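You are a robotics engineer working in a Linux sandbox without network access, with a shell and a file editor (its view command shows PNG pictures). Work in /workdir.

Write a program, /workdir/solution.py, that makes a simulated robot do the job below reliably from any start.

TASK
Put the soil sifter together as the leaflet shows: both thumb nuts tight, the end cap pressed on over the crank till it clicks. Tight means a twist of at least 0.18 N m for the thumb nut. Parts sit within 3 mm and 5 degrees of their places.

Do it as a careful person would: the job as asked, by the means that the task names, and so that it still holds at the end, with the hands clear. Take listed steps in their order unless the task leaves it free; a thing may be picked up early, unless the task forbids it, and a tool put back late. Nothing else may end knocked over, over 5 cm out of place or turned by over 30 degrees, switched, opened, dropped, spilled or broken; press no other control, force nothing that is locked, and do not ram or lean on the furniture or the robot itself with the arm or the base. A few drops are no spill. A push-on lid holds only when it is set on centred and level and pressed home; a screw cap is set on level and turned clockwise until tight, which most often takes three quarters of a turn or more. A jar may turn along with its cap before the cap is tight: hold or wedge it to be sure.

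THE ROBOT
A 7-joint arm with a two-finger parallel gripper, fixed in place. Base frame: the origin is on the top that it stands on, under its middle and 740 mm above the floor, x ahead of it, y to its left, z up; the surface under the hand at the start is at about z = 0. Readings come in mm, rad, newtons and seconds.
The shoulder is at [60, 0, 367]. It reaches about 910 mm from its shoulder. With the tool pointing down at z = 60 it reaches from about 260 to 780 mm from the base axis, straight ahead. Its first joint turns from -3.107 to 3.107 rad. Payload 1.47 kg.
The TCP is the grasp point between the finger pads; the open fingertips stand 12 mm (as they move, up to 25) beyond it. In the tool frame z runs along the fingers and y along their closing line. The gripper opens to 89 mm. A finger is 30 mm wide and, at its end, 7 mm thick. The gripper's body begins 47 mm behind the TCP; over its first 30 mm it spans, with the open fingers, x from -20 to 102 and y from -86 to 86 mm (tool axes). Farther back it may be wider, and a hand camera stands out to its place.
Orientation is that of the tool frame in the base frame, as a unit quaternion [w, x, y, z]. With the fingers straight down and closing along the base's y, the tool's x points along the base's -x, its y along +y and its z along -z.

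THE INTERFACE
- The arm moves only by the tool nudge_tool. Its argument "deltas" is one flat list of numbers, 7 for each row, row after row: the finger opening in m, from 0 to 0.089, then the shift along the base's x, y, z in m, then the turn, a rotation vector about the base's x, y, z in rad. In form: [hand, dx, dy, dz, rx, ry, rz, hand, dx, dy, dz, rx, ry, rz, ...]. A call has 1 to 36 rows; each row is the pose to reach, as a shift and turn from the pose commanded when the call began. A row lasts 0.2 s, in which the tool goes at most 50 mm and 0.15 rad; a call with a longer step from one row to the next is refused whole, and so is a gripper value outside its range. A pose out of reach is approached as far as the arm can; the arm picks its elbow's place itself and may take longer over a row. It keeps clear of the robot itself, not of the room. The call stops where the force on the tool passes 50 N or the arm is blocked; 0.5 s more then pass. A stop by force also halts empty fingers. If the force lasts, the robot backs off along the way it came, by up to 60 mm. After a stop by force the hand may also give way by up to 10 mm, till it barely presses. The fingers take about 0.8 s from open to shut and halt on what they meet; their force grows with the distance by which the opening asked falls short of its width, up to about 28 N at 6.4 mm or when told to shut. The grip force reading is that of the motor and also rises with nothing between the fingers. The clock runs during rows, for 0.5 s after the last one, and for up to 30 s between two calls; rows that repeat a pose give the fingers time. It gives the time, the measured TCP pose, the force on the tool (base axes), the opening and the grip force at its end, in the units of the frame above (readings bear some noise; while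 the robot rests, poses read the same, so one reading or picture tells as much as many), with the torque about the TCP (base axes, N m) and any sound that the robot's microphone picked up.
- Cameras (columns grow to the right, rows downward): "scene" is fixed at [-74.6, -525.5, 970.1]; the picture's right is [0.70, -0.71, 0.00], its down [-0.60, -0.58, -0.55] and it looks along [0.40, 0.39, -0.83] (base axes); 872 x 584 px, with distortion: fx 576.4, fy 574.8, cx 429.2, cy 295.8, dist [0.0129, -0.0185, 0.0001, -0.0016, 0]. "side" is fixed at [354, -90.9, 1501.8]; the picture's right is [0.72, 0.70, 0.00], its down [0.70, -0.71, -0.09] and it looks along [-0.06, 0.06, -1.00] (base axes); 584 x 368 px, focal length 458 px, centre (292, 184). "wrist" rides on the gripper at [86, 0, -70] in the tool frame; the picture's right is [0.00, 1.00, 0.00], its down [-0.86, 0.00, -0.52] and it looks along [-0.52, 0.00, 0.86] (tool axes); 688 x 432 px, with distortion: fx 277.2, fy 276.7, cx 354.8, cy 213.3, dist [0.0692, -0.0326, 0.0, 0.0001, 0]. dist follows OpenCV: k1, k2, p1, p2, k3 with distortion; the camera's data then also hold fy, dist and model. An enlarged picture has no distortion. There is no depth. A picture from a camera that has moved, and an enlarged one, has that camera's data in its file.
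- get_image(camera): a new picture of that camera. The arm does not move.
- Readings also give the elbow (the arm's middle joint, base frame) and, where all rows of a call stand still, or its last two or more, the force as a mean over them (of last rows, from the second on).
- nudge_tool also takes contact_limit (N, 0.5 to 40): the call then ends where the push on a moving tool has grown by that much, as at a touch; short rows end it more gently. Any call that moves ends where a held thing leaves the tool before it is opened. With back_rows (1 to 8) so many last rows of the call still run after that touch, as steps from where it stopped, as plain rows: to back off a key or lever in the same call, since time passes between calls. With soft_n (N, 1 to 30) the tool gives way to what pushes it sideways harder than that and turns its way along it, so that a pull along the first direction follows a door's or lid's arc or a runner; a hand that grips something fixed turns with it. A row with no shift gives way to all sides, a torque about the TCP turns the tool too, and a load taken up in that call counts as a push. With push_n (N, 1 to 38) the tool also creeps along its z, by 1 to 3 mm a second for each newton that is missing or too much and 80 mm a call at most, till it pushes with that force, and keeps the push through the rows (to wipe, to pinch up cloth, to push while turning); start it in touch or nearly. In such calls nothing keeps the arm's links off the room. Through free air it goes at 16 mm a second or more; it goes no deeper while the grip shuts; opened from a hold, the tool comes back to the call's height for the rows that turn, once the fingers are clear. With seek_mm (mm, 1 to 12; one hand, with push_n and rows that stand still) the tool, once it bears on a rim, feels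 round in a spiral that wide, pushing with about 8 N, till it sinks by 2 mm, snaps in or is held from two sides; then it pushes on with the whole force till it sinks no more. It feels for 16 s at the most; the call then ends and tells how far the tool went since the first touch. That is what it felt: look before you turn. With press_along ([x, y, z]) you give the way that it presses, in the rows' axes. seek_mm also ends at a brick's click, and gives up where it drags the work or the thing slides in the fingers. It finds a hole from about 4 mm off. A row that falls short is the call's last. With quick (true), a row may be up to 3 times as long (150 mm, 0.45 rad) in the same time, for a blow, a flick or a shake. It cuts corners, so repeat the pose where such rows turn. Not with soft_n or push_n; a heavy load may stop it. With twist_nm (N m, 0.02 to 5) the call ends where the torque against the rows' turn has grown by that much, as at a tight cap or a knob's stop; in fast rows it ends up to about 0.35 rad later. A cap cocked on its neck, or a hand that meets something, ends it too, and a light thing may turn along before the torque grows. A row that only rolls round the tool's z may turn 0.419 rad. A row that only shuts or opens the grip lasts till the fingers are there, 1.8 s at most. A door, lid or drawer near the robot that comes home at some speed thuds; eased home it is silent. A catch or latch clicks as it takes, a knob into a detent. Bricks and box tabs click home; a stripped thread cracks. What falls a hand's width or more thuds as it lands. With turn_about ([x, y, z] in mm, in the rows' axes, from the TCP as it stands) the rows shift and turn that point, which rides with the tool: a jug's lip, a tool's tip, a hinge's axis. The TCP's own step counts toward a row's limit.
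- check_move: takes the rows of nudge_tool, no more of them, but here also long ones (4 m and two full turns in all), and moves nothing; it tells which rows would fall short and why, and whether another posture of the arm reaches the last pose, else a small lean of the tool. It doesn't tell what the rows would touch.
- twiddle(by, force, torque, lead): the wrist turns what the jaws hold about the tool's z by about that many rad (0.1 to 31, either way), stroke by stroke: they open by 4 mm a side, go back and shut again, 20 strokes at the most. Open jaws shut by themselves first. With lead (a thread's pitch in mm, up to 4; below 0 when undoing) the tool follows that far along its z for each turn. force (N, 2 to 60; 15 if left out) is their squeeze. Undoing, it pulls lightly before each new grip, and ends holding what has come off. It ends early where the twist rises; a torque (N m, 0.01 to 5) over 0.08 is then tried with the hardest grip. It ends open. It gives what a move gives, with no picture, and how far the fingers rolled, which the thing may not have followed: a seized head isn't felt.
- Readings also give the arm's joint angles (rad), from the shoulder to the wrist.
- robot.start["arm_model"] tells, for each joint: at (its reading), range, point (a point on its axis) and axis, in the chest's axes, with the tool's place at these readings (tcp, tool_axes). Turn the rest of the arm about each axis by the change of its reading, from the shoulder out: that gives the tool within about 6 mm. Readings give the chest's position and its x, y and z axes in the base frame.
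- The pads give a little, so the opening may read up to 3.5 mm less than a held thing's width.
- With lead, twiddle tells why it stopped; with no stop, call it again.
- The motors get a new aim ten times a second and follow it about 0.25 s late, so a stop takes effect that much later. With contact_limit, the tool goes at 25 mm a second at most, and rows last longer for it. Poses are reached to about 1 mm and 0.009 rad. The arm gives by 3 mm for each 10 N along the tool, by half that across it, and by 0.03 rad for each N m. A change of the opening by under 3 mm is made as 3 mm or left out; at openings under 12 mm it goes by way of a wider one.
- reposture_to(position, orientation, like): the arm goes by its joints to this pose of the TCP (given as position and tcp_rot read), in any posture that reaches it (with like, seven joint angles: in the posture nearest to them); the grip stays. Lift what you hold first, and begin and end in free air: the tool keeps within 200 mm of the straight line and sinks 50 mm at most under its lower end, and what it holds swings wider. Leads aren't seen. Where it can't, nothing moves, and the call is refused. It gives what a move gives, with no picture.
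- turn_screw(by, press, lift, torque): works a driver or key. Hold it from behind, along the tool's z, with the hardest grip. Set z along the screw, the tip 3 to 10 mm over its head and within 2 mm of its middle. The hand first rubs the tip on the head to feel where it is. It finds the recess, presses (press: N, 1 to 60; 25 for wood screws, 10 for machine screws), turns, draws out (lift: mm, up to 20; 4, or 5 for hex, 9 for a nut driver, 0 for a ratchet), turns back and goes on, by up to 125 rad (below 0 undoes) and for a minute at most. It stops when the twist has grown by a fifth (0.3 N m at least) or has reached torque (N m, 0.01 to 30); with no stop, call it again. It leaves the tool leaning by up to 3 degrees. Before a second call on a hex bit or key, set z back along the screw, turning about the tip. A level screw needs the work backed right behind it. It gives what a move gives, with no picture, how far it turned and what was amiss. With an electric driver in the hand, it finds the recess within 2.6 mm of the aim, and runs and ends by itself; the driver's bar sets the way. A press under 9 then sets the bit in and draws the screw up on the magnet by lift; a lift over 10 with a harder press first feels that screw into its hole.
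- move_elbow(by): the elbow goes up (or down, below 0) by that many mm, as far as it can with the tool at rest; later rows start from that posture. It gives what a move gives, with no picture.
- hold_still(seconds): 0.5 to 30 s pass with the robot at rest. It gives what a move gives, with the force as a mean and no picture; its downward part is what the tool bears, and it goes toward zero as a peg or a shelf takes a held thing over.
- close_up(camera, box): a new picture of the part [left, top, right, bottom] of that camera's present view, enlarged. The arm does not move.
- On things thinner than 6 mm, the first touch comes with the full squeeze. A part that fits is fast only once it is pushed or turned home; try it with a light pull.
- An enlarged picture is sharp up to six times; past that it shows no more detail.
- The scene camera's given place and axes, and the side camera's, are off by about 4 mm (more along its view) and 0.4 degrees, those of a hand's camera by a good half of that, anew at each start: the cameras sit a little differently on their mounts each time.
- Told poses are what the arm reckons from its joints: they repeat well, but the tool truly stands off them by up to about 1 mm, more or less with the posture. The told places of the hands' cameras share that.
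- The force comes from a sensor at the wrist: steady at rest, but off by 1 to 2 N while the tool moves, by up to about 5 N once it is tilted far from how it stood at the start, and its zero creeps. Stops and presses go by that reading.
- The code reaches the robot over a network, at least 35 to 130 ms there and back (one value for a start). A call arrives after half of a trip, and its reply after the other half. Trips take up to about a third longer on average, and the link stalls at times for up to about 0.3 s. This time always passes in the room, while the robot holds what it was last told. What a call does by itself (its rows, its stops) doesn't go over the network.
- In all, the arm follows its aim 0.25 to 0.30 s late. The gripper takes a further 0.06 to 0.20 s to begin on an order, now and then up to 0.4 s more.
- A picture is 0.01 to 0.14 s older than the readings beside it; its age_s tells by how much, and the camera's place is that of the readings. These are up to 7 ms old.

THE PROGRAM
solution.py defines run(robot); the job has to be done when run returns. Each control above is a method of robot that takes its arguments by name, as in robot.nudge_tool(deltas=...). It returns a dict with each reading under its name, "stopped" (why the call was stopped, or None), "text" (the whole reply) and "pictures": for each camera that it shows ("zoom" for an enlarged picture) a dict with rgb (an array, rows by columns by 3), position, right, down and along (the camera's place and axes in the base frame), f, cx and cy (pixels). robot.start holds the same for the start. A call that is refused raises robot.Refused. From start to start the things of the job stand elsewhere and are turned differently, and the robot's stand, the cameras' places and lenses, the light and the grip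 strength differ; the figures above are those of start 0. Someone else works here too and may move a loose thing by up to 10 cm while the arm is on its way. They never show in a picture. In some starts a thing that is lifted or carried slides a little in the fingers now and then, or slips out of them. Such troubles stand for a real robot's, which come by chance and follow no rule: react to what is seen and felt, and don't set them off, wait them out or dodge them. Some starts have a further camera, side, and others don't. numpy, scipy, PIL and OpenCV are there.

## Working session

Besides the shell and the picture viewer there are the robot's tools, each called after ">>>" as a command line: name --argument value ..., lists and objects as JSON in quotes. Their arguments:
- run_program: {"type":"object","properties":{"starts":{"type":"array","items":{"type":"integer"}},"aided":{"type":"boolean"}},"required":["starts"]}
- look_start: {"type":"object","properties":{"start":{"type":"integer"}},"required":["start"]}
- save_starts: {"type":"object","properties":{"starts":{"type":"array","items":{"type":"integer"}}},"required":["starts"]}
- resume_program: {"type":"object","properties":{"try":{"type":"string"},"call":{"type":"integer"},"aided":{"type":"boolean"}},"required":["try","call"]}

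Start 0 reads:
t: 0.0
position: [424.2, -136.4, 366.2]
tcp_rot: [0.0, 0.0, 1.0, 0.0]
ft_force: [0.0, 0.0, 0.0]
wrist_torque: [0.0, 0.0, 0.0]
opening: 89.0
grasp_force: 0.1
joint angles: [-0.808, -0.321, 0.4, 2.227, 0.131, 1.215, 2.669]
elbow: [41.9, 48.0, 660.1]
chest position: [0.0, -0.2, 367.0]
chest axes: [[1.0, 0.0, 0.0], [0.0, 1.0, 0.0], [0.0, 0.0, 1.0]]
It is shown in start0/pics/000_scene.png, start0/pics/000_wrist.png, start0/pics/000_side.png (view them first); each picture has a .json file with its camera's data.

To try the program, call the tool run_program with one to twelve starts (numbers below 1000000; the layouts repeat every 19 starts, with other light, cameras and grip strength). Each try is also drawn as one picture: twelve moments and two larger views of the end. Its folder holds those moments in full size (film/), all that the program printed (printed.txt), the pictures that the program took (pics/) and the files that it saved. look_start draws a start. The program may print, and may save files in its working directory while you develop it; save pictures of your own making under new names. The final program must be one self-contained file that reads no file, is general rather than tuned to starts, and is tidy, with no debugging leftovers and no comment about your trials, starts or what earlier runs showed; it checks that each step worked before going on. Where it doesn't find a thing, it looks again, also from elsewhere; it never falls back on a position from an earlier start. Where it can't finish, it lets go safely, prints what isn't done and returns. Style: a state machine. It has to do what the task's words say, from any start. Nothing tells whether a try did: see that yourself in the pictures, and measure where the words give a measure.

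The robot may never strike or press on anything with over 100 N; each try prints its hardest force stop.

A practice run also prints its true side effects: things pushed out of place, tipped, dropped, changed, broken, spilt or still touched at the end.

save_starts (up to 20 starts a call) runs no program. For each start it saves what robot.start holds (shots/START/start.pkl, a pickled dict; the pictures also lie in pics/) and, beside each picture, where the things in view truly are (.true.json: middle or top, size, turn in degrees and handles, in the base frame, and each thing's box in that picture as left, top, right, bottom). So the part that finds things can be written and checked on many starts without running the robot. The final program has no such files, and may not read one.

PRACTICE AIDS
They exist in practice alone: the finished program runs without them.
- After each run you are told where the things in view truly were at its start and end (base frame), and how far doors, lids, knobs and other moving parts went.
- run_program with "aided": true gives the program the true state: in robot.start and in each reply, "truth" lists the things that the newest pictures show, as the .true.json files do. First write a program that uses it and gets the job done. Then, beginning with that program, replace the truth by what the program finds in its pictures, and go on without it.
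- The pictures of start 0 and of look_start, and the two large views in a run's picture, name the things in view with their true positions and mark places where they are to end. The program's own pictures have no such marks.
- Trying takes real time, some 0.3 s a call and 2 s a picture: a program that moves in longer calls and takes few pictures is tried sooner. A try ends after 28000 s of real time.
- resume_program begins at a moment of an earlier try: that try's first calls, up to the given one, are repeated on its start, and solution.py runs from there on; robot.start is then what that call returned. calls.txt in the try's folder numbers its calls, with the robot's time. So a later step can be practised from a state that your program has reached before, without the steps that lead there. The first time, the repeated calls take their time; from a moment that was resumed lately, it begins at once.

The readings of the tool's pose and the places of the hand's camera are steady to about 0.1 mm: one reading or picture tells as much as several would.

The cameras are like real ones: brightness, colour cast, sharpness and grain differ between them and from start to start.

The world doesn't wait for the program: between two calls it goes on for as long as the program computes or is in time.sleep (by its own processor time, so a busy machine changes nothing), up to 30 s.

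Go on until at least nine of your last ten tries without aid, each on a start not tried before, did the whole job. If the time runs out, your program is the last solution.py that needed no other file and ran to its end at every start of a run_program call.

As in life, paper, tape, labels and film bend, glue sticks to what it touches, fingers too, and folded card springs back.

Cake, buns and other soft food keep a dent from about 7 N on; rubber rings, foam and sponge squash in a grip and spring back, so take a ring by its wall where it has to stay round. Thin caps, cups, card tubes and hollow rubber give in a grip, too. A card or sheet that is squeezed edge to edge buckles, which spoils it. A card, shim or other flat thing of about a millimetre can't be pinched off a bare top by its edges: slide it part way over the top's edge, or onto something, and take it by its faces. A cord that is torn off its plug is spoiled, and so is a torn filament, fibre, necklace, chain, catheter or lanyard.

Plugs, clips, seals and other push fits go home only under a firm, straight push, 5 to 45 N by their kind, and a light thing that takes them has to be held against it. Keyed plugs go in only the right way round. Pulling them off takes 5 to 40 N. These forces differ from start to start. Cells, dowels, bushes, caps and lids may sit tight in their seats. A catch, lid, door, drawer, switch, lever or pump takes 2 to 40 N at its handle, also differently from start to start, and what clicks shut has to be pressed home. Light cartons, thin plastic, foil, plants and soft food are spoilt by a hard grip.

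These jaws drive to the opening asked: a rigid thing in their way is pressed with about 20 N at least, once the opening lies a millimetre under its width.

```bash
cd /workdir; ls -laR . | head -50; cat start0/pics/*.json; nproc; free -g; python3 -c "import cv2, numpy, scipy; print(cv2.__version__, numpy.__version__, scipy.__version__)"
```

```text
.:
total 16
drwxr-xr-x  4 agent agent 4096 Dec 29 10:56 .
drwxr-xr-x 22 root  root  4096 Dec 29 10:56 ..
drwxr-xr-x  2 agent agent 4096 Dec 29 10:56 pics
drwxr-xr-x  3 agent agent 4096 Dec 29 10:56 start0

./pics:
total 8
drwxr-xr-x 2 agent agent 4096 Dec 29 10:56 .
drwxr-xr-x 4 agent agent 4096 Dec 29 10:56 ..

./start0:
total 12
drwxr-xr-x 3 agent agent 4096 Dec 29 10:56 .
drwxr-xr-x 4 agent agent 4096 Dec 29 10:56 ..
drwxr-xr-x 2 agent agent 4096 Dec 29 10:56 pics

./start0/pics:
total 1588
drwxr-xr-x 2 agent agent   4096 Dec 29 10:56 .
drwxr-xr-x 3 agent agent   4096 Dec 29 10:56 ..
-rw-r--r-- 1 agent agent    275 Jan  1  1970 000_scene.json
-rw-r--r-- 1 agent agent 786178 Jan  1  1970 000_scene.png
-rw-r--r-- 1 agent agent    193 Jan  1  1970 000_side.json
-rw-r--r-- 1 agent agent 360280 Jan  1  1970 000_side.png
-rw-r--r-- 1 agent agent    268 Jan  1  1970 000_wrist.json
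-rw-r--r-- 1 agent agent 458309 Jan  1  1970 000_wrist.png
{"position": [-74.6, -525.5, 970.1], "right": [0.6993, -0.7149, 0.0], "down": [-0.5956, -0.5826, -0.5531], "along": [0.3954, 0.3867, -0.8331], "f": 576.4, "cx": 429.2, "cy": 295.8, "fy": 574.8, "dist": [0.0129, -0.0185, 0.0001, -0.0016, 0], "model": "radial", "age_s": 0.118}{"position": [354.0, -90.9, 1501.8], "right": [0.7155, 0.6986, 0.0], "down": [0.6958, -0.7126, -0.0894], "along": [-0.0625, 0.064, -0.996], "f": 458.5, "cx": 292.0, "cy": 184.0, "age_s": 0.092}{"position": [339.2, -136.6, 435.7], "right": [-0.0011, 1.0, 0.0006], "down": [0.8561, 0.0006, 0.5168], "along": [0.5168, 0.0011, -0.8561], "f": 277.2, "cx": 354.8, "cy": 213.3, "fy": 276.7, "dist": [0.0692, -0.0326, 0.0, 0.0001, 0], "model": "radial", "age_s": 0.042}2
               total        used        free      shared  buff/cache   available
Mem:               3           0           3           0           0           3
Swap:              0           0           0
4.12.0 2.3.5 1.16.1
```

View /workdir/start0/pics/000_scene.png

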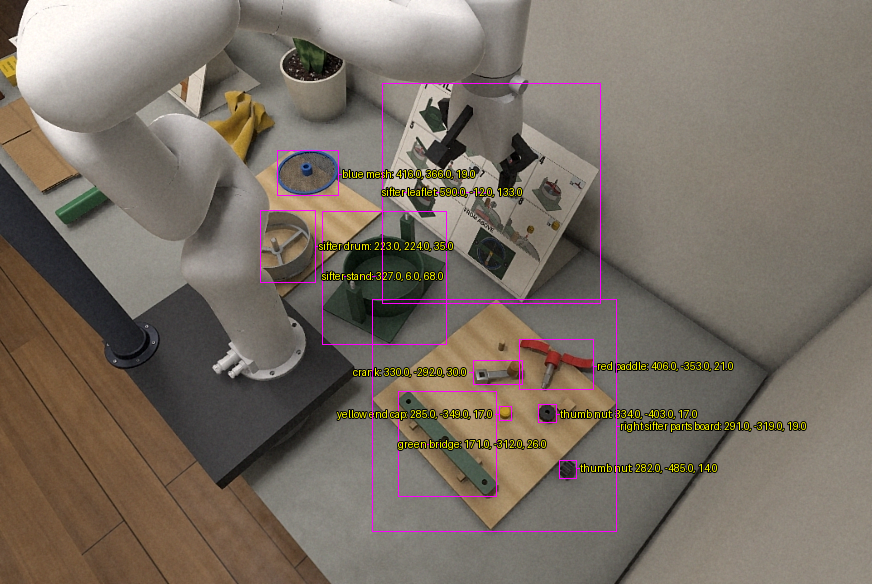

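View /workdir/start0/pics/000_wrist.png

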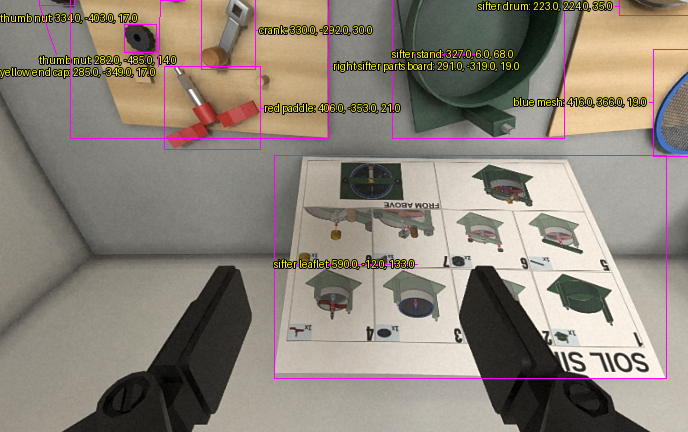

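View /workdir/start0/pics/000_side.png

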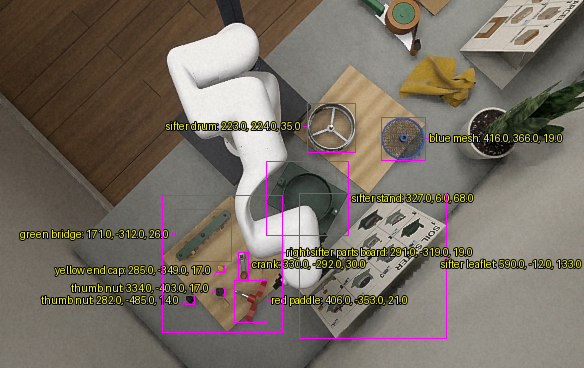

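>>> save_starts --starts '[0,1,2,3,4,5,6,7,8,9,10,11,12,13,14,15,16,17,18,19]'

```text
shots/0: start.pkl, pics/000_scene.true.json, pics/000_wrist.true.json, pics/000_side.true.json
shots/1: start.pkl, pics/000_scene.true.json, pics/000_wrist.true.json, pics/000_side.true.json
shots/2: start.pkl, pics/000_scene.true.json, pics/000_wrist.true.json, pics/000_side.true.json
shots/3: start.pkl, pics/000_scene.true.json, pics/000_wrist.true.json, pics/000_side.true.json
shots/4: start.pkl, pics/000_scene.true.json, pics/000_wrist.true.json, pics/000_side.true.json
shots/5: start.pkl, pics/000_scene.true.json, pics/000_wrist.true.json, pics/000_side.true.json
shots/6: start.pkl, pics/000_scene.true.json, pics/000_wrist.true.json, pics/000_side.true.json
shots/7: start.pkl, pics/000_scene.true.json, pics/000_wrist.true.json, pics/000_side.true.json
shots/8: start.pkl, pics/000_scene.true.json, pics/000_wrist.true.json, pics/000_side.true.json
shots/9: start.pkl, pics/000_scene.true.json, pics/000_wrist.true.json, pics/000_side.true.json
shots/10: start.pkl, pics/000_scene.true.json, pics/000_wrist.true.json, pics/000_side.true.json
shots/11: start.pkl, pics/000_scene.true.json, pics/000_wrist.true.json, pics/000_side.true.json
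shots/12: start.pkl, pics/000_scene.true.json, pics/000_wrist.true.json, pics/000_side.true.json
shots/13: start.pkl, pics/000_scene.true.json, pics/000_wrist.true.json, pics/000_side.true.json
shots/14: start.pkl, pics/000_scene.true.json, pics/000_wrist.true.json, pics/000_side.true.json
shots/15: start.pkl, pics/000_scene.true.json, pics/000_wrist.true.json, pics/000_side.true.json
shots/16: start.pkl, pics/000_scene.true.json, pics/000_wrist.true.json, pics/000_side.true.json
shots/17: start.pkl, pics/000_scene.true.json, pics/000_wrist.true.json, pics/000_side.true.json
shots/18: start.pkl, pics/000_scene.true.json, pics/000_wrist.true.json, pics/000_side.true.json
shots/19: start.pkl, pics/000_scene.true.json, pics/000_wrist.true.json, pics/000_side.true.json
```

```bash
cd /workdir; ls shots/0 shots/0/pics; cat shots/0/pics/000_scene.true.json; echo; python3 -c "
import pickle
s=pickle.load(open('shots/0/start.pkl','rb'))
for k,v in s.items():
    if k=='pictures':
        for c,p in v.items(): print(c,{a:(b if a!='rgb' else b.shape) for a,b in p.items()})
    else: print(k,repr(v))
"
```

```text
shots/0:
pics
start.pkl

shots/0/pics:
000_scene.json
000_scene.png
000_scene.true.json
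000_side.json
000_side.png
000_side.true.json
000_wrist.json
000_wrist.png
000_wrist.true.json
{"time_s": 0.0, "things": [{"name": "sifter stand", "centre": [327.0, 6.0, 68.0], "size": [220.0, 160.0, 136.0], "yaw": 15.0, "tilt": 0, "foot_top_z": [0.0, 136.0], "box": [322, 211, 446, 344]}, {"name": "sifter drum", "centre": [223.0, 224.0, 35.0], "size": [158.0, 158.0, 52.0], "yaw": -85.0, "tilt": 0, "foot_top_z": [9.0, 61.0], "handles": [[223.0, 224.0, 43.0]], "box": [260, 210, 315, 282]}, {"name": "blue mesh", "centre": [416.0, 366.0, 19.0], "size": [142.0, 142.0, 20.0], "yaw": 81.0, "tilt": 0, "foot_top_z": [9.0, 29.0], "handles": [[416.0, 366.0, 22.0]], "box": [277, 150, 338, 195]}, {"name": "red paddle", "centre": [406.0, -353.0, 21.0], "size": [124.0, 56.0, 86.0], "yaw": -69.0, "tilt": 90, "foot_top_z": [-20.0, 63.0], "box": [519, 339, 593, 389]}, {"name": "green bridge", "centre": [171.0, -312.0, 26.0], "size": [220.0, 28.0, 10.0], "yaw": -93.0, "tilt": 0, "foot_top_z": [21.0, 31.0], "box": [398, 391, 496, 496]}, {"name": "crank", "centre": [330.0, -292.0, 30.0], "size": [78.0, 22.0, 48.0], "yaw": -37.0, "tilt": 8, "foot_top_z": [1.0, 60.0], "box": [473, 360, 522, 384]}, {"name": "thumb nut", "centre": [334.0, -403.0, 17.0], "size": [29.0, 29.0, 16.0], "yaw": 123.0, "tilt": 0, "foot_top_z": [9.0, 25.0], "box": [538, 404, 556, 422]}, {"name": "thumb nut", "centre": [282.0, -485.0, 14.0], "size": [29.0, 29.0, 16.0], "yaw": 2.0, "tilt": 90, "foot_top_z": [-4.0, 32.0], "box": [559, 460, 576, 478]}, {"name": "yellow end cap", "centre": [285.0, -349.0, 17.0], "size": [20.0, 20.0, 16.0], "yaw": 48.0, "tilt": 0, "foot_top_z": [9.0, 25.0], "box": [499, 406, 511, 420]}, {"name": "sifter leaflet", "centre": [590.0, -12.0, 133.0], "size": [420.0, 193.0, 265.0], "yaw": -91.0, "tilt":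 0, "foot_top_z": [0.0, 265.0], "box": [382, 83, 600, 303]}, {"name": "right sifter parts board", "centre": [291.0, -319.0, 19.0], "size": [300.0, 320.0, 38.0], "yaw": -93.0, "tilt": 0, "foot_top_z": [0.0, 38.0], "box": [372, 299, 616, 531]}]}
stopped None
text 't: 0.0\nposition: [424.2, -136.4, 366.2]\ntcp_rot: [0.0, 0.0, 1.0, 0.0]\nft_force: [0.0, 0.0, 0.0]\nwrist_torque: [0.0, 0.0, 0.0]\nopening: 89.0\ngrasp_force: 0.1\njoint angles: [-0.808, -0.321, 0.4, 2.227, 0.131, 1.215, 2.669]\nelbow: [41.9, 48.0, 660.1]\nchest position: [0.0, -0.2, 367.0]\nchest axes: [[1.0, 0.0, 0.0], [0.0, 1.0, 0.0], [0.0, 0.0, 1.0]]'
t 0.0
position [424.2, -136.4, 366.2]
tcp_rot [0.0, 0.0, 1.0, 0.0]
ft_force [0.0, 0.0, 0.0]
wrist_torque [0.0, 0.0, 0.0]
opening 89.0
grasp_force 0.1
joint angles [-0.808, -0.321, 0.4, 2.227, 0.131, 1.215, 2.669]
elbow [41.9, 48.0, 660.1]
chest position [0.0, -0.2, 367.0]
chest axes [[1.0, 0.0, 0.0], [0.0, 1.0, 0.0], [0.0, 0.0, 1.0]]
scene {'position': array([ -74.6, -525.5,  970.1]), 'right': array([ 0.6993, -0.7149,  0.    ]), 'down': array([-0.5956, -0.5826, -0.5531]), 'along': array([ 0.3954,  0.3867, -0.8331]), 'f': 576.4, 'cx': 429.2, 'cy': 295.8, 'fy': 574.8, 'dist': array([ 0.0129, -0.0185,  0.0001, -0.0016,  0.    ]), 'model': 'radial', 'age_s': 0.118, 'rgb': (584, 872, 3)}
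wrist {'position': array([ 339.2, -136.6,  435.7]), 'right': array([-1.1e-03,  1.0e+00,  6.0e-04]), 'down': array([8.561e-01, 6.000e-04, 5.168e-01]), 'along': array([ 0.5168,  0.0011, -0.8561]), 'f': 277.2, 'cx': 354.8, 'cy': 213.3, 'fy': 276.7, 'dist': array([ 0.0692, -0.0326,  0.    ,  0.0001,  0.    ]), 'model': 'radial', 'age_s': 0.042, 'rgb': (432, 688, 3)}
side {'position': array([ 354. ,  -90.9, 1501.8]), 'right': array([0.7155, 0.6986, 0.    ]), 'down': array([ 0.6958, -0.7126, -0.0894]), 'along': array([-0.0625,  0.064 , -0.996 ]), 'f': 458.5, 'cx': 292.0, 'cy': 184.0, 'age_s': 0.092, 'rgb': (368, 584, 3)}
arm_model {'at': [-0.80809, -0.32184, 0.39916, 2.22721, 0.13142, 1.2151, 2.66808], 'range': [[-3.05433, 3.05433], [-2.02458, 2.05949], [-3.05433, 3.05433], [-0.05236, 3.15905], [-3.05433, 3.05433], [-1.65806, 3.10669], [-3.05433, 3.05433]], 'point': [[60.0, 0.0, 0.0], [60.0, 0.0, 0.0], [-4.0, 67.0, 278.0], [42.4, 47.9, 293.3], [356.6, -101.7, 246.1], [356.6, -101.7, 246.1], [424.3, -136.3, 149.2]], 'axis': [[0.0, 0.0, 1.0], [0.723, 0.6909, 0.0], [-0.2185, 0.2287, 0.9486], [0.4115, 0.9031, -0.1229], [0.8343, -0.4275, -0.348], [0.456, 0.89, -0.0001], [0.0002, -0.0002, -1.0]], 'slides': [False, False, False, False, False, False, False], 'tcp': [424.3, -136.4, -0.6], 'tool_axes': [[-1.0, 0.0, -0.0002], [0.0, 1.0, -0.0002], [0.0002, -0.0002, -1.0]]}
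```

```bash
cd /workdir; python3 -c "
import json,glob,pickle
for i in range(20):
    th={}
    for c in ['scene','side','wrist']:
        try: d=json.load(open(f'shots/{i}/pics/000_{c}.true.json'))
        except: print('no',c); continue
        for t in d['things']: th[(t['name'],tuple(t['centre']))]=t
    s=pickle.load(open(f'shots/{i}/start.pkl','rb'))
    print('==',i,s['position'],s['tcp_rot'],s['chest position'], s['pictures']['scene']['position'], s['pictures']['scene']['rgb'].shape, s['pictures']['wrist']['rgb'].shape, s['pictures']['wrist']['f'])
    for k,t in sorted(th.items()): print('   ',t['name'],t['centre'],t['size'],t['yaw'],t['tilt'],t['foot_top_z'])
"
```

```text
== 0 [424.2, -136.4, 366.2] [0.0, 0.0, 1.0, 0.0] [0.0, -0.2, 367.0] [ -74.6 -525.5  970.1] (584, 872, 3) (432, 688, 3) 277.2
    blue mesh [416.0, 366.0, 19.0] [142.0, 142.0, 20.0] 81.0 0 [9.0, 29.0]
    crank [330.0, -292.0, 30.0] [78.0, 22.0, 48.0] -37.0 8 [1.0, 60.0]
    green bridge [171.0, -312.0, 26.0] [220.0, 28.0, 10.0] -93.0 0 [21.0, 31.0]
    red paddle [406.0, -353.0, 21.0] [124.0, 56.0, 86.0] -69.0 90 [-20.0, 63.0]
    right sifter parts board [291.0, -319.0, 19.0] [300.0, 320.0, 38.0] -93.0 0 [0.0, 38.0]
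    sifter drum [223.0, 224.0, 35.0] [158.0, 158.0, 52.0] -85.0 0 [9.0, 61.0]
    sifter leaflet [590.0, -12.0, 133.0] [420.0, 193.0, 265.0] -91.0 0 [0.0, 265.0]
    sifter stand [327.0, 6.0, 68.0] [220.0, 160.0, 136.0] 15.0 0 [0.0, 136.0]
    thumb nut [282.0, -485.0, 14.0] [29.0, 29.0, 16.0] 2.0 90 [-4.0, 32.0]
    thumb nut [334.0, -403.0, 17.0] [29.0, 29.0, 16.0] 123.0 0 [9.0, 25.0]
    yellow end cap [285.0, -349.0, 17.0] [20.0, 20.0, 16.0] 48.0 0 [9.0, 25.0]
== 1 [114.0, -401.8, 350.3] [0.0, 0.0, 1.0, 0.0] [-0.1, -0.0, 367.1] [ 578.3 -627.9  996.5] (584, 872, 3) (432, 688, 3) 277.2
    blue mesh [432.0, 247.0, 19.0] [142.0, 142.0, 20.0] 84.0 0 [9.0, 29.0]
    crank [499.0, -511.0, 16.0] [78.0, 22.0, 48.0] -60.0 90 [-3.0, 35.0]
    green bridge [200.0, -425.0, 26.0] [220.0, 28.0, 10.0] -90.0 0 [21.0, 31.0]
    red paddle [439.0, -387.0, 52.0] [124.0, 56.0, 86.0] -169.0 0 [9.0, 95.0]
    right sifter parts board [320.0, -425.0, 19.0] [300.0, 320.0, 38.0] -90.0 0 [0.0, 38.0]
    sifter drum [237.0, 116.0, 35.0] [158.0, 158.0, 52.0] -84.0 0 [9.0, 61.0]
    sifter stand [326.0, -118.0, 68.0] [220.0, 160.0, 136.0] -24.0 0 [0.0, 136.0]
    thumb nut [280.0, -364.0, 17.0] [29.0, 29.0, 16.0] 139.0 0 [9.0, 25.0]
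    thumb nut [289.0, -472.0, 17.0] [29.0, 29.0, 16.0] 46.0 0 [9.0, 25.0]
    yellow end cap [315.0, -538.0, 17.0] [20.0, 20.0, 16.0] 144.0 0 [9.0, 25.0]
== 2 [451.7, 102.1, 298.7] [0.0, 0.0, 1.0, 0.0] [0.3, -0.1, 367.2] [-107.2  710.4  807.6] (584, 872, 3) (432, 688, 3) 277.2
    blue mesh [399.0, 413.0, 19.0] [142.0, 142.0, 20.0] -97.0 0 [9.0, 29.0]
    crank [370.0, -382.0, 30.0] [78.0, 22.0, 48.0] 138.0 8 [1.0, 60.0]
    green bridge [190.0, -238.0, 26.0] [220.0, 28.0, 10.0] -92.0 0 [21.0, 31.0]
    left sifter parts board [291.0, 401.0, 5.0] [300.0, 320.0, 9.0] -91.0 0 [0.0, 9.0]
    red paddle [289.0, -136.0, 52.0] [124.0, 56.0, 86.0] -180.0 0 [9.0, 95.0]
    sifter drum [218.0, 341.0, 35.0] [158.0, 158.0, 52.0] -91.0 0 [9.0, 61.0]
    sifter leaflet [590.0, 80.0, 133.0] [420.0, 193.0, 265.0] -90.0 0 [0.0, 265.0]
    sifter stand [289.0, 89.0, 68.0] [220.0, 160.0, 136.0] 81.0 0 [0.0, 136.0]
    thumb nut [332.0, -253.0, 17.0] [29.0, 29.0, 16.0] -33.0 0 [9.0, 25.0]
    thumb nut [383.0, -203.0, 17.0] [29.0, 29.0, 16.0] 10.0 0 [9.0, 25.0]
    yellow end cap [447.0, -239.0, 17.0] [20.0, 20.0, 16.0] 102.0 0 [9.0, 25.0]
== 3 [451.0, 104.4, 313.2] [0.0, 0.0, 1.0, 0.0] [0.1, -0.1, 366.9] [-280.1  380.7  723.1] (584, 872, 3) (432, 688, 3) 277.2
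    blue mesh [305.0, 345.0, 19.0] [142.0, 142.0, 20.0] -85.0 0 [9.0, 29.0]
    crank [847.0, -243.0, 30.0] [78.0, 22.0, 48.0] -151.0 8 [1.0, 60.0]
    green bridge [583.0, -301.0, 26.0] [220.0, 28.0, 10.0] -45.0 0 [21.0, 31.0]
    left sifter parts board [237.0, 216.0, 5.0] [300.0, 320.0, 9.0] -45.0 0 [0.0, 9.0]
    red paddle [663.0, -123.0, 52.0] [124.0, 56.0, 86.0] -106.0 0 [9.0, 95.0]
    sifter drum [230.0, 121.0, 35.0] [158.0, 158.0, 52.0] -45.0 0 [9.0, 61.0]
    sifter leaflet [643.0, 196.0, 133.0] [420.0, 193.0, 265.0] -45.0 0 [0.0, 265.0]
    sifter stand [432.0, 39.0, 68.0] [220.0, 160.0, 136.0] -142.0 0 [0.0, 136.0]
    thumb nut [677.0, -277.0, 17.0] [29.0, 29.0, 16.0] 0.0 0 [9.0, 25.0]
    thumb nut [763.0, -71.0, 12.0] [29.0, 29.0, 16.0] -7.0 39 [-7.0, 31.0]
    yellow end cap [707.0, -205.0, 17.0] [20.0, 20.0, 16.0] -138.0 0 [9.0, 25.0]
== 4 [328.9, -262.8, 302.4] [-0.001, -0.001, 1.0, 0.0] [-0.0, 0.1, 366.8] [216.8 534.2 885.1] (584, 872, 3) (432, 688, 3) 277.2
    blue mesh [402.0, 257.0, 19.0] [142.0, 142.0, 20.0] -90.0 0 [9.0, 29.0]
    crank [372.0, -533.0, 30.0] [78.0, 22.0, 48.0] -14.0 8 [1.0, 60.0]
    green bridge [200.0, -425.0, 26.0] [220.0, 28.0, 10.0] -90.0 0 [21.0, 31.0]
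    red paddle [385.0, -422.0, 52.0] [124.0, 56.0, 86.0] -17.0 0 [9.0, 95.0]
    right sifter parts board [320.0, -425.0, 19.0] [300.0, 320.0, 38.0] -90.0 0 [0.0, 38.0]
    sifter drum [248.0, 123.0, 35.0] [158.0, 158.0, 52.0] -90.0 0 [9.0, 61.0]
    sifter leaflet [590.0, -120.0, 133.0] [420.0, 193.0, 265.0] -90.0 0 [0.0, 265.0]
    sifter stand [325.0, -119.0, 68.0] [220.0, 160.0, 136.0] 74.0 0 [0.0, 136.0]
    thumb nut [487.0, -383.0, 13.0] [29.0, 29.0, 16.0] 99.0 48 [-5.0, 32.0]
    thumb nut [490.0, -428.0, 10.0] [29.0, 29.0, 16.0] -69.0 19 [-4.0, 24.0]
    yellow end cap [280.0, -500.0, 17.0] [20.0, 20.0, 16.0] -90.0 0 [9.0, 25.0]
== 5 [424.9, -184.1, 356.6] [-0.001, 0.0, 1.0, 0.001] [-0.1, 0.1, 366.7] [ -41.4 -576.7  983. ] (584, 872, 3) (432, 688, 3) 277.2
    blue mesh [398.0, 303.0, 19.0] [142.0, 142.0, 20.0] -170.0 0 [9.0, 29.0]
    crank [341.0, -474.0, 30.0] [78.0, 22.0, 48.0] -162.0 8 [1.0, 60.0]
    green bridge [194.0, -380.0, 26.0] [220.0, 28.0, 10.0] -88.0 0 [21.0, 31.0]
    red paddle [437.0, -406.0, 21.0] [124.0, 56.0, 86.0] -40.0 90 [-20.0, 63.0]
    right sifter parts board [313.0, -376.0, 19.0] [300.0, 320.0, 38.0] -88.0 0 [0.0, 38.0]
    sifter drum [233.0, 138.0, 35.0] [158.0, 158.0, 52.0] -87.0 0 [9.0, 61.0]
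    sifter leaflet [593.0, -60.0, 133.0] [420.0, 193.0, 265.0] -90.0 0 [0.0, 265.0]
    sifter stand [276.0, -92.0, 68.0] [220.0, 160.0, 136.0] 89.0 0 [0.0, 136.0]
    thumb nut [298.0, -297.0, 17.0] [29.0, 29.0, 16.0] -52.0 0 [9.0, 25.0]
    thumb nut [432.0, -481.0, 17.0] [29.0, 29.0, 16.0] 156.0 0 [9.0, 25.0]
    yellow end cap [340.0, -356.0, 17.0] [20.0, 20.0, 16.0] -81.0 0 [9.0, 25.0]
== 6 [264.4, -283.7, 269.9] [0.0, 0.0, 1.0, 0.0] [-0.0, -0.0, 367.0] [556.2 359.7 934. ] (584, 872, 3) (432, 688, 3) 277.2
    blue mesh [432.0, 189.0, 19.0] [142.0, 142.0, 20.0] 86.0 0 [9.0, 29.0]
    crank [435.0, -629.0, 25.0] [78.0, 22.0, 48.0] 89.0 0 [1.0, 49.0]
    green bridge [200.0, -475.0, 26.0] [220.0, 28.0, 10.0] -90.0 0 [21.0, 31.0]
    red paddle [430.0, -456.0, 52.0] [124.0, 56.0, 86.0] 72.0 0 [9.0, 95.0]
    right sifter parts board [320.0, -475.0, 19.0] [300.0, 320.0, 38.0] -90.0 0 [0.0, 38.0]
    sifter drum [237.0, 72.0, 35.0] [158.0, 158.0, 52.0] -86.0 0 [9.0, 61.0]
    sifter leaflet [590.0, -170.0, 133.0] [420.0, 193.0, 265.0] -90.0 0 [0.0, 265.0]
    sifter stand [266.0, -171.0, 68.0] [220.0, 160.0, 136.0] 69.0 0 [0.0, 136.0]
    thumb nut [280.0, -385.0, 17.0] [29.0, 29.0, 16.0] -90.0 0 [9.0, 25.0]
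    thumb nut [345.0, -424.0, 17.0] [29.0, 29.0, 16.0] 176.0 0 [9.0, 25.0]
    yellow end cap [337.0, -577.0, 17.0] [20.0, 20.0, 16.0] 72.0 0 [9.0, 25.0]
== 7 [461.7, -32.3, 303.0] [0.0, -0.001, 1.0, 0.0] [-0.1, 0.1, 367.1] [369.6 647.7 785.7] (584, 872, 3) (432, 688, 3) 277.2
    blue mesh [460.0, 230.0, 18.0] [142.0, 142.0, 20.0] -118.0 7 [-3.0, 39.0]
    crank [324.0, -487.0, 30.0] [78.0, 22.0, 48.0] -173.0 8 [1.0, 60.0]
    green bridge [179.0, -407.0, 26.0] [220.0, 28.0, 10.0] -92.0 0 [21.0, 31.0]
    left sifter parts board [293.0, 173.0, 5.0] [300.0, 320.0, 9.0] -89.0 0 [0.0, 9.0]
    red paddle [406.0, -412.0, 52.0] [124.0, 56.0, 86.0] -16.0 0 [9.0, 95.0]
    sifter drum [222.0, 111.0, 35.0] [158.0, 158.0, 52.0] -89.0 0 [9.0, 61.0]
    sifter leaflet [593.0, -139.0, 133.0] [420.0, 193.0, 265.0] -91.0 0 [0.0, 265.0]
    sifter stand [335.0, -116.0, 68.0] [220.0, 160.0, 136.0] 83.0 0 [0.0, 136.0]
    thumb nut [311.0, -410.0, 17.0] [29.0, 29.0, 16.0] 176.0 0 [9.0, 25.0]
    thumb nut [443.0, -567.0, 17.0] [29.0, 29.0, 16.0] -4.0 0 [9.0, 25.0]
    yellow end cap [285.0, -542.0, 17.0] [20.0, 20.0, 16.0] -34.0 0 [9.0, 25.0]
== 8 [420.5, -199.8, 366.1] [0.001, 0.0, 1.0, 0.0] [-0.0, 0.2, 366.9] [-116.6 -731.6  957.7] (584, 872, 3) (432, 688, 3) 277.2
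    blue mesh [438.0, 46.0, 19.0] [142.0, 142.0, 20.0] -2.0 0 [9.0, 29.0]
    crank [339.0, -566.0, 30.0] [78.0, 22.0, 48.0] -113.0 8 [1.0, 60.0]
    green bridge [200.0, -625.0, 26.0] [220.0, 28.0, 10.0] -90.0 0 [21.0, 31.0]
    left sifter parts board [307.0, -5.0, 5.0] [300.0, 320.0, 9.0] -90.0 0 [0.0, 9.0]
    red paddle [360.0, -705.0, 52.0] [124.0, 56.0, 86.0] -165.0 0 [9.0, 95.0]
    sifter drum [235.0, -67.0, 35.0] [158.0, 158.0, 52.0] -90.0 0 [9.0, 61.0]
    sifter leaflet [590.0, -320.0, 133.0] [420.0, 193.0, 265.0] -90.0 0 [0.0, 265.0]
    sifter stand [318.0, -304.0, 68.0] [220.0, 160.0, 136.0] -80.0 0 [0.0, 136.0]
    thumb nut [280.0, -615.0, 17.0] [29.0, 29.0, 16.0] -90.0 0 [9.0, 25.0]
    thumb nut [489.0, -657.0, 12.0] [29.0, 29.0, 16.0] -124.0 41 [-7.0, 32.0]
    yellow end cap [286.0, -568.0, 17.0] [20.0, 20.0, 16.0] -21.0 0 [9.0, 25.0]
== 9 [455.2, 83.2, 303.9] [0.0, 0.0, 1.0, 0.0] [-0.1, -0.1, 366.9] [-133.9  793.6  773.7] (584, 872, 3) (432, 688, 3) 277.2
    blue mesh [392.0, 476.0, 19.0] [142.0, 142.0, 20.0] -90.0 0 [9.0, 29.0]
    crank [403.0, -309.0, 33.0] [78.0, 22.0, 48.0] 116.0 0 [9.0, 57.0]
    green bridge [176.0, -210.0, 26.0] [220.0, 28.0, 10.0] -89.0 0 [21.0, 31.0]
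    red paddle [435.0, -192.0, 52.0] [124.0, 56.0, 86.0] 166.0 0 [9.0, 95.0]
    right sifter parts board [296.0, -207.0, 19.0] [300.0, 320.0, 38.0] -89.0 0 [0.0, 38.0]
    sifter drum [238.0, 342.0, 35.0] [158.0, 158.0, 52.0] -90.0 0 [9.0, 61.0]
    sifter leaflet [590.0, 80.0, 133.0] [420.0, 193.0, 265.0] -90.0 0 [0.0, 265.0]
    sifter stand [341.0, 81.0, 68.0] [220.0, 160.0, 136.0] 158.0 0 [0.0, 136.0]
    thumb nut [291.0, -131.0, 17.0] [29.0, 29.0, 16.0] 159.0 0 [9.0, 25.0]
    thumb nut [315.0, -288.0, 17.0] [29.0, 29.0, 16.0] 49.0 0 [9.0, 25.0]
    yellow end cap [298.0, -221.0, 17.0] [20.0, 20.0, 16.0] -142.0 0 [9.0, 25.0]
== 10 [513.6, -145.9, 276.3] [0.0, -0.001, 1.0, 0.0] [0.1, -0.0, 367.0] [248.2 574.5 722.5] (584, 872, 3) (432, 688, 3) 277.2
    blue mesh [411.0, 125.0, 19.0] [142.0, 142.0, 20.0] -87.0 0 [9.0, 29.0]
    crank [291.0, -587.0, 30.0] [78.0, 22.0, 48.0] 52.0 8 [1.0, 60.0]
    green bridge [198.0, -555.0, 26.0] [220.0, 28.0, 10.0] -91.0 0 [21.0, 31.0]
    left sifter parts board [302.0, 110.0, 5.0] [300.0, 320.0, 9.0] -90.0 0 [0.0, 9.0]
    red paddle [404.0, -493.0, 53.0] [124.0, 56.0, 86.0] -91.0 0 [10.0, 96.0]
    sifter drum [230.0, 48.0, 35.0] [158.0, 158.0, 52.0] -90.0 0 [9.0, 61.0]
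    sifter leaflet [590.0, -220.0, 133.0] [420.0, 193.0, 265.0] -90.0 0 [0.0, 265.0]
    sifter stand [307.0, -213.0, 68.0] [220.0, 160.0, 136.0] -89.0 0 [0.0, 136.0]
    thumb nut [276.0, -479.0, 17.0] [29.0, 29.0, 16.0] 85.0 0 [9.0, 25.0]
    thumb nut [488.0, -497.0, 12.0] [29.0, 29.0, 16.0] -20.0 38 [-5.0, 29.0]
    yellow end cap [440.0, -680.0, 17.0] [20.0, 20.0, 16.0] 31.0 0 [9.0, 25.0]
== 11 [157.5, -489.3, 305.6] [0.0, -0.001, 1.0, 0.0] [0.2, -0.2, 367.0] [ 321.6  607.2 1221.3] (584, 872, 3) (432, 688, 3) 277.2
    blue mesh [455.0, 161.0, 19.0] [142.0, 142.0, 20.0] -174.0 0 [9.0, 29.0]
    crank [489.0, -622.0, 16.0] [78.0, 22.0, 48.0] 66.0 90 [-3.0, 35.0]
    green bridge [176.0, -523.0, 26.0] [220.0, 28.0, 10.0] -87.0 0 [21.0, 31.0]
    red paddle [301.0, -686.0, 13.0] [124.0, 56.0, 86.0] 111.0 90 [-36.0, 61.0]
    right sifter parts board [296.0, -516.0, 19.0] [300.0, 320.0, 38.0] -87.0 0 [0.0, 38.0]
    sifter drum [228.0, 32.0, 35.0] [158.0, 158.0, 52.0] -92.0 0 [9.0, 61.0]
    sifter stand [361.0, -212.0, 68.0] [220.0, 160.0, 136.0] -96.0 0 [0.0, 136.0]
    thumb nut [286.0, -456.0, 17.0] [29.0, 29.0, 16.0] 47.0 0 [9.0, 25.0]
    thumb nut [453.0, -476.0, 17.0] [29.0, 29.0, 16.0] 150.0 0 [9.0, 25.0]
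    yellow end cap [313.0, -547.0, 17.0] [20.0, 20.0, 16.0] 177.0 0 [9.0, 25.0]
== 12 [374.9, -339.4, 343.9] [0.0, -0.001, 1.0, 0.0] [0.0, 0.1, 367.2] [-284.  -578.1  884.2] (584, 872, 3) (432, 688, 3) 277.2
    blue mesh [428.0, 242.0, 19.0] [142.0, 142.0, 20.0] -174.0 0 [9.0, 29.0]
    crank [348.0, -484.0, 30.0] [78.0, 22.0, 48.0] -80.0 8 [1.0, 60.0]
    green bridge [185.0, -372.0, 26.0] [220.0, 28.0, 10.0] -93.0 0 [21.0, 31.0]
    red paddle [394.0, -319.0, 53.0] [124.0, 56.0, 86.0] -93.0 0 [10.0, 96.0]
    right sifter parts board [305.0, -379.0, 19.0] [300.0, 320.0, 38.0] -93.0 0 [0.0, 38.0]
    sifter drum [238.0, 177.0, 35.0] [158.0, 158.0, 52.0] -91.0 0 [9.0, 61.0]
    sifter leaflet [590.0, -70.0, 133.0] [420.0, 193.0, 265.0] -90.0 0 [0.0, 265.0]
    sifter stand [332.0, -76.0, 68.0] [220.0, 160.0, 136.0] 150.0 0 [0.0, 136.0]
    thumb nut [294.0, -394.0, 17.0] [29.0, 29.0, 16.0] 175.0 0 [9.0, 25.0]
    thumb nut [320.0, -344.0, 17.0] [29.0, 29.0, 16.0] -47.0 0 [9.0, 25.0]
    yellow end cap [492.0, -499.0, 8.0] [20.0, 20.0, 16.0] -160.0 180 [0.0, 16.0]
== 13 [43.0, -356.2, 306.1] [0.0, -0.002, 1.0, 0.0] [0.1, -0.0, 367.1] [494.3 508.1 845.1] (584, 872, 3) (432, 688, 3) 277.2
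    blue mesh [440.0, 146.0, 19.0] [142.0, 142.0, 20.0] 163.0 0 [9.0, 29.0]
    crank [287.0, -393.0, 30.0] [78.0, 22.0, 48.0] -95.0 8 [1.0, 60.0]
    green bridge [162.0, -483.0, 26.0] [220.0, 28.0, 10.0] -82.0 0 [21.0, 31.0]
    red paddle [450.0, -639.0, 12.0] [124.0, 56.0, 86.0] 7.0 90 [-29.0, 54.0]
    right sifter parts board [281.0, -465.0, 19.0] [300.0, 320.0, 38.0] -82.0 0 [0.0, 38.0]
    sifter drum [248.0, 73.0, 35.0] [158.0, 158.0, 52.0] -90.0 0 [9.0, 61.0]
    sifter stand [314.0, -164.0, 68.0] [220.0, 160.0, 136.0] 89.0 0 [0.0, 136.0]
    thumb nut [306.0, -580.0, 17.0] [29.0, 29.0, 16.0] -111.0 0 [9.0, 25.0]
    thumb nut [381.0, -396.0, 17.0] [29.0, 29.0, 16.0] 144.0 0 [9.0, 25.0]
    yellow end cap [310.0, -454.0, 17.0] [20.0, 20.0, 16.0] -80.0 0 [9.0, 25.0]
== 14 [414.2, 299.7, 293.6] [0.0, 0.0, 1.0, 0.0] [0.1, -0.0, 367.1] [ 21.3 893.3 700.5] (584, 872, 3) (432, 688, 3) 277.2
    blue mesh [449.0, 450.0, 18.0] [142.0, 142.0, 20.0] -174.0 7 [-1.0, 37.0]
    crank [295.0, -90.0, 30.0] [78.0, 22.0, 48.0] -15.0 8 [1.0, 60.0]
    green bridge [200.0, -225.0, 26.0] [220.0, 28.0, 10.0] -90.0 0 [21.0, 31.0]
    left sifter parts board [283.0, 396.0, 5.0] [300.0, 320.0, 9.0] -89.0 0 [0.0, 9.0]
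    potted snake plant [602.0, 635.0, 289.0] [156.0, 171.0, 578.0] 90.0 0 [0.0, 578.0]
    red paddle [324.0, -204.0, 52.0] [124.0, 56.0, 86.0] 29.0 0 [9.0, 95.0]
    sifter drum [212.0, 333.0, 35.0] [158.0, 158.0, 52.0] -89.0 0 [9.0, 61.0]
    sifter leaflet [590.0, 80.0, 133.0] [420.0, 193.0, 265.0] -90.0 0 [0.0, 265.0]
    sifter stand [325.0, 78.0, 68.0] [220.0, 160.0, 136.0] 75.0 0 [0.0, 136.0]
    thumb nut [288.0, -344.0, 17.0] [29.0, 29.0, 16.0] -124.0 0 [9.0, 25.0]
    thumb nut [348.0, -336.0, 17.0] [29.0, 29.0, 16.0] 138.0 0 [9.0, 25.0]
    yellow end cap [458.0, -396.0, 10.0] [20.0, 20.0, 16.0] -2.0 90 [-4.0, 24.0]
== 15 [344.3, -324.9, 269.7] [0.0, 0.0, 1.0, 0.0] [0.1, 0.0, 367.0] [296.3 850.6 978. ] (584, 872, 3) (432, 688, 3) 277.2
    blue mesh [470.0, 162.0, 19.0] [142.0, 142.0, 20.0] 99.0 7 [-2.0, 40.0]
    crank [284.0, -615.0, 30.0] [78.0, 22.0, 48.0] 22.0 8 [1.0, 60.0]
    green bridge [167.0, -484.0, 26.0] [220.0, 28.0, 10.0] -94.0 0 [21.0, 31.0]
    red paddle [471.0, -512.0, 13.0] [124.0, 56.0, 86.0] -156.0 90 [-38.0, 63.0]
    right sifter parts board [287.0, -492.0, 19.0] [300.0, 320.0, 38.0] -94.0 0 [0.0, 38.0]
    sifter drum [229.0, 50.0, 35.0] [158.0, 158.0, 52.0] -94.0 0 [9.0, 61.0]
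    sifter leaflet [596.0, -173.0, 133.0] [420.0, 193.0, 265.0] -89.0 0 [0.0, 265.0]
    sifter stand [326.0, -184.0, 68.0] [220.0, 160.0, 136.0] -93.0 0 [0.0, 136.0]
    thumb nut [300.0, -544.0, 17.0] [29.0, 29.0, 16.0] 132.0 0 [9.0, 25.0]
    thumb nut [306.0, -420.0, 17.0] [29.0, 29.0, 16.0] 56.0 0 [9.0, 25.0]
    yellow end cap [397.0, -616.0, 17.0] [20.0, 20.0, 16.0] 143.0 0 [9.0, 25.0]
== 16 [102.3, -351.3, 286.2] [0.0, 0.0, 1.0, 0.001] [0.0, -0.0, 367.0] [ 385.   680.9 1013.4] (584, 872, 3) (432, 688, 3) 277.2
    blue mesh [462.0, 48.0, 18.0] [142.0, 142.0, 20.0] 21.0 7 [-2.0, 38.0]
    crank [423.0, -675.0, 30.0] [78.0, 22.0, 48.0] 148.0 8 [1.0, 60.0]
    green bridge [200.0, -625.0, 26.0] [220.0, 28.0, 10.0] -90.0 0 [21.0, 31.0]
    red paddle [405.0, -560.0, 53.0] [124.0, 56.0, 86.0] -90.0 0 [10.0, 96.0]
    right sifter parts board [320.0, -625.0, 19.0] [300.0, 320.0, 38.0] -90.0 0 [0.0, 38.0]
    sifter drum [241.0, -79.0, 35.0] [158.0, 158.0, 52.0] 177.0 0 [9.0, 61.0]
    sifter stand [312.0, -316.0, 68.0] [220.0, 160.0, 136.0] -163.0 0 [0.0, 136.0]
    thumb nut [279.0, -628.0, 17.0] [29.0, 29.0, 16.0] -33.0 0 [9.0, 25.0]
    thumb nut [336.0, -693.0, 17.0] [29.0, 29.0, 16.0] -102.0 0 [9.0, 25.0]
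    yellow end cap [340.0, -572.0, 17.0] [20.0, 20.0, 16.0] 174.0 0 [9.0, 25.0]
== 17 [423.9, -185.0, 307.8] [0.0, -0.001, 1.0, 0.0] [-0.0, 0.1, 366.9] [166.9 639.1 719.9] (584, 872, 3) (432, 688, 3) 277.2
    blue mesh [464.0, 220.0, 19.0] [142.0, 142.0, 20.0] 12.0 0 [9.0, 29.0]
    crank [349.0, -485.0, 30.0] [78.0, 22.0, 48.0] 150.0 8 [1.0, 60.0]
    green bridge [200.0, -425.0, 26.0] [220.0, 28.0, 10.0] -90.0 0 [21.0, 31.0]
    red paddle [364.0, -372.0, 52.0] [124.0, 56.0, 86.0] 58.0 0 [9.0, 95.0]
    right sifter parts board [320.0, -425.0, 19.0] [300.0, 320.0, 38.0] -90.0 0 [0.0, 38.0]
    sifter drum [248.0, 123.0, 35.0] [158.0, 158.0, 52.0] -90.0 0 [9.0, 61.0]
    sifter leaflet [590.0, -120.0, 133.0] [420.0, 193.0, 265.0] -90.0 0 [0.0, 265.0]
    sifter stand [309.0, -111.0, 68.0] [220.0, 160.0, 136.0] 32.0 0 [0.0, 136.0]
    thumb nut [280.0, -335.0, 17.0] [29.0, 29.0, 16.0] -90.0 0 [9.0, 25.0]
    thumb nut [475.0, -377.0, 17.0] [29.0, 29.0, 16.0] -59.0 0 [9.0, 25.0]
    yellow end cap [279.0, -539.0, 17.0] [20.0, 20.0, 16.0] -139.0 0 [9.0, 25.0]
== 18 [165.9, -372.2, 361.7] [0.0, -0.002, 1.0, 0.001] [0.1, -0.1, 366.9] [512.5 664.7 721.3] (584, 872, 3) (432, 688, 3) 277.2
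    blue mesh [436.0, 254.0, 19.0] [142.0, 142.0, 20.0] 110.0 0 [9.0, 29.0]
    crank [434.0, -510.0, 33.0] [78.0, 22.0, 48.0] 116.0 0 [9.0, 57.0]
    green bridge [200.0, -375.0, 26.0] [220.0, 28.0, 10.0] -90.0 0 [21.0, 31.0]
    red paddle [405.0, -310.0, 53.0] [124.0, 56.0, 86.0] -90.0 0 [10.0, 96.0]
    right sifter parts board [320.0, -375.0, 19.0] [300.0, 320.0, 38.0] -90.0 0 [0.0, 38.0]
    sifter drum [210.0, 174.0, 35.0] [158.0, 158.0, 52.0] -93.0 0 [9.0, 61.0]
    sifter stand [314.0, -59.0, 68.0] [220.0, 160.0, 136.0] -16.0 0 [0.0, 136.0]
    thumb nut [287.0, -288.0, 17.0] [29.0, 29.0, 16.0] 67.0 0 [9.0, 25.0]
    thumb nut [470.0, -338.0, 17.0] [29.0, 29.0, 16.0] -104.0 0 [9.0, 25.0]
    yellow end cap [351.0, -367.0, 17.0] [20.0, 20.0, 16.0] 9.0 0 [9.0, 25.0]
== 19 [185.6, -331.1, 296.0] [0.0, 0.0, 1.0, 0.001] [-0.1, -0.1, 367.1] [ 297.7 1022.1  988.9] (584, 872, 3) (432, 688, 3) 277.2
    blue mesh [416.0, 367.0, 19.0] [142.0, 142.0, 20.0] 81.0 0 [9.0, 29.0]
    crank [330.0, -292.0, 30.0] [78.0, 22.0, 48.0] -37.0 8 [1.0, 60.0]
    green bridge [171.0, -312.0, 26.0] [220.0, 28.0, 10.0] -93.0 0 [21.0, 31.0]
    red paddle [406.0, -353.0, 21.0] [124.0, 56.0, 86.0] -69.0 90 [-20.0, 63.0]
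    right sifter parts board [291.0, -319.0, 19.0] [300.0, 320.0, 38.0] -93.0 0 [0.0, 38.0]
    sifter drum [223.0, 224.0, 35.0] [158.0, 158.0, 52.0] -85.0 0 [9.0, 61.0]
    sifter stand [327.0, 6.0, 68.0] [220.0, 160.0, 136.0] 15.0 0 [0.0, 136.0]
    thumb nut [283.0, -485.0, 14.0] [29.0, 29.0, 16.0] 2.0 90 [-4.0, 32.0]
    thumb nut [334.0, -403.0, 17.0] [29.0, 29.0, 16.0] 123.0 0 [9.0, 25.0]
    yellow end cap [285.0, -349.0, 17.0] [20.0, 20.0, 16.0] 48.0 0 [9.0, 25.0]
```

```bash
cd /workdir; python3 -c "
import cv2,numpy as np
for k in range(5):
    ims=[cv2.resize(cv2.imread(f'shots/{i}/pics/000_scene.png'),(872,584)) for i in range(4*k,4*k+4)]
    cv2.imwrite(f'/tmp/m{k}.png',np.vstack([np.hstack(ims[:2]),np.hstack(ims[2:])]))
"
```

```text
(no output)
```

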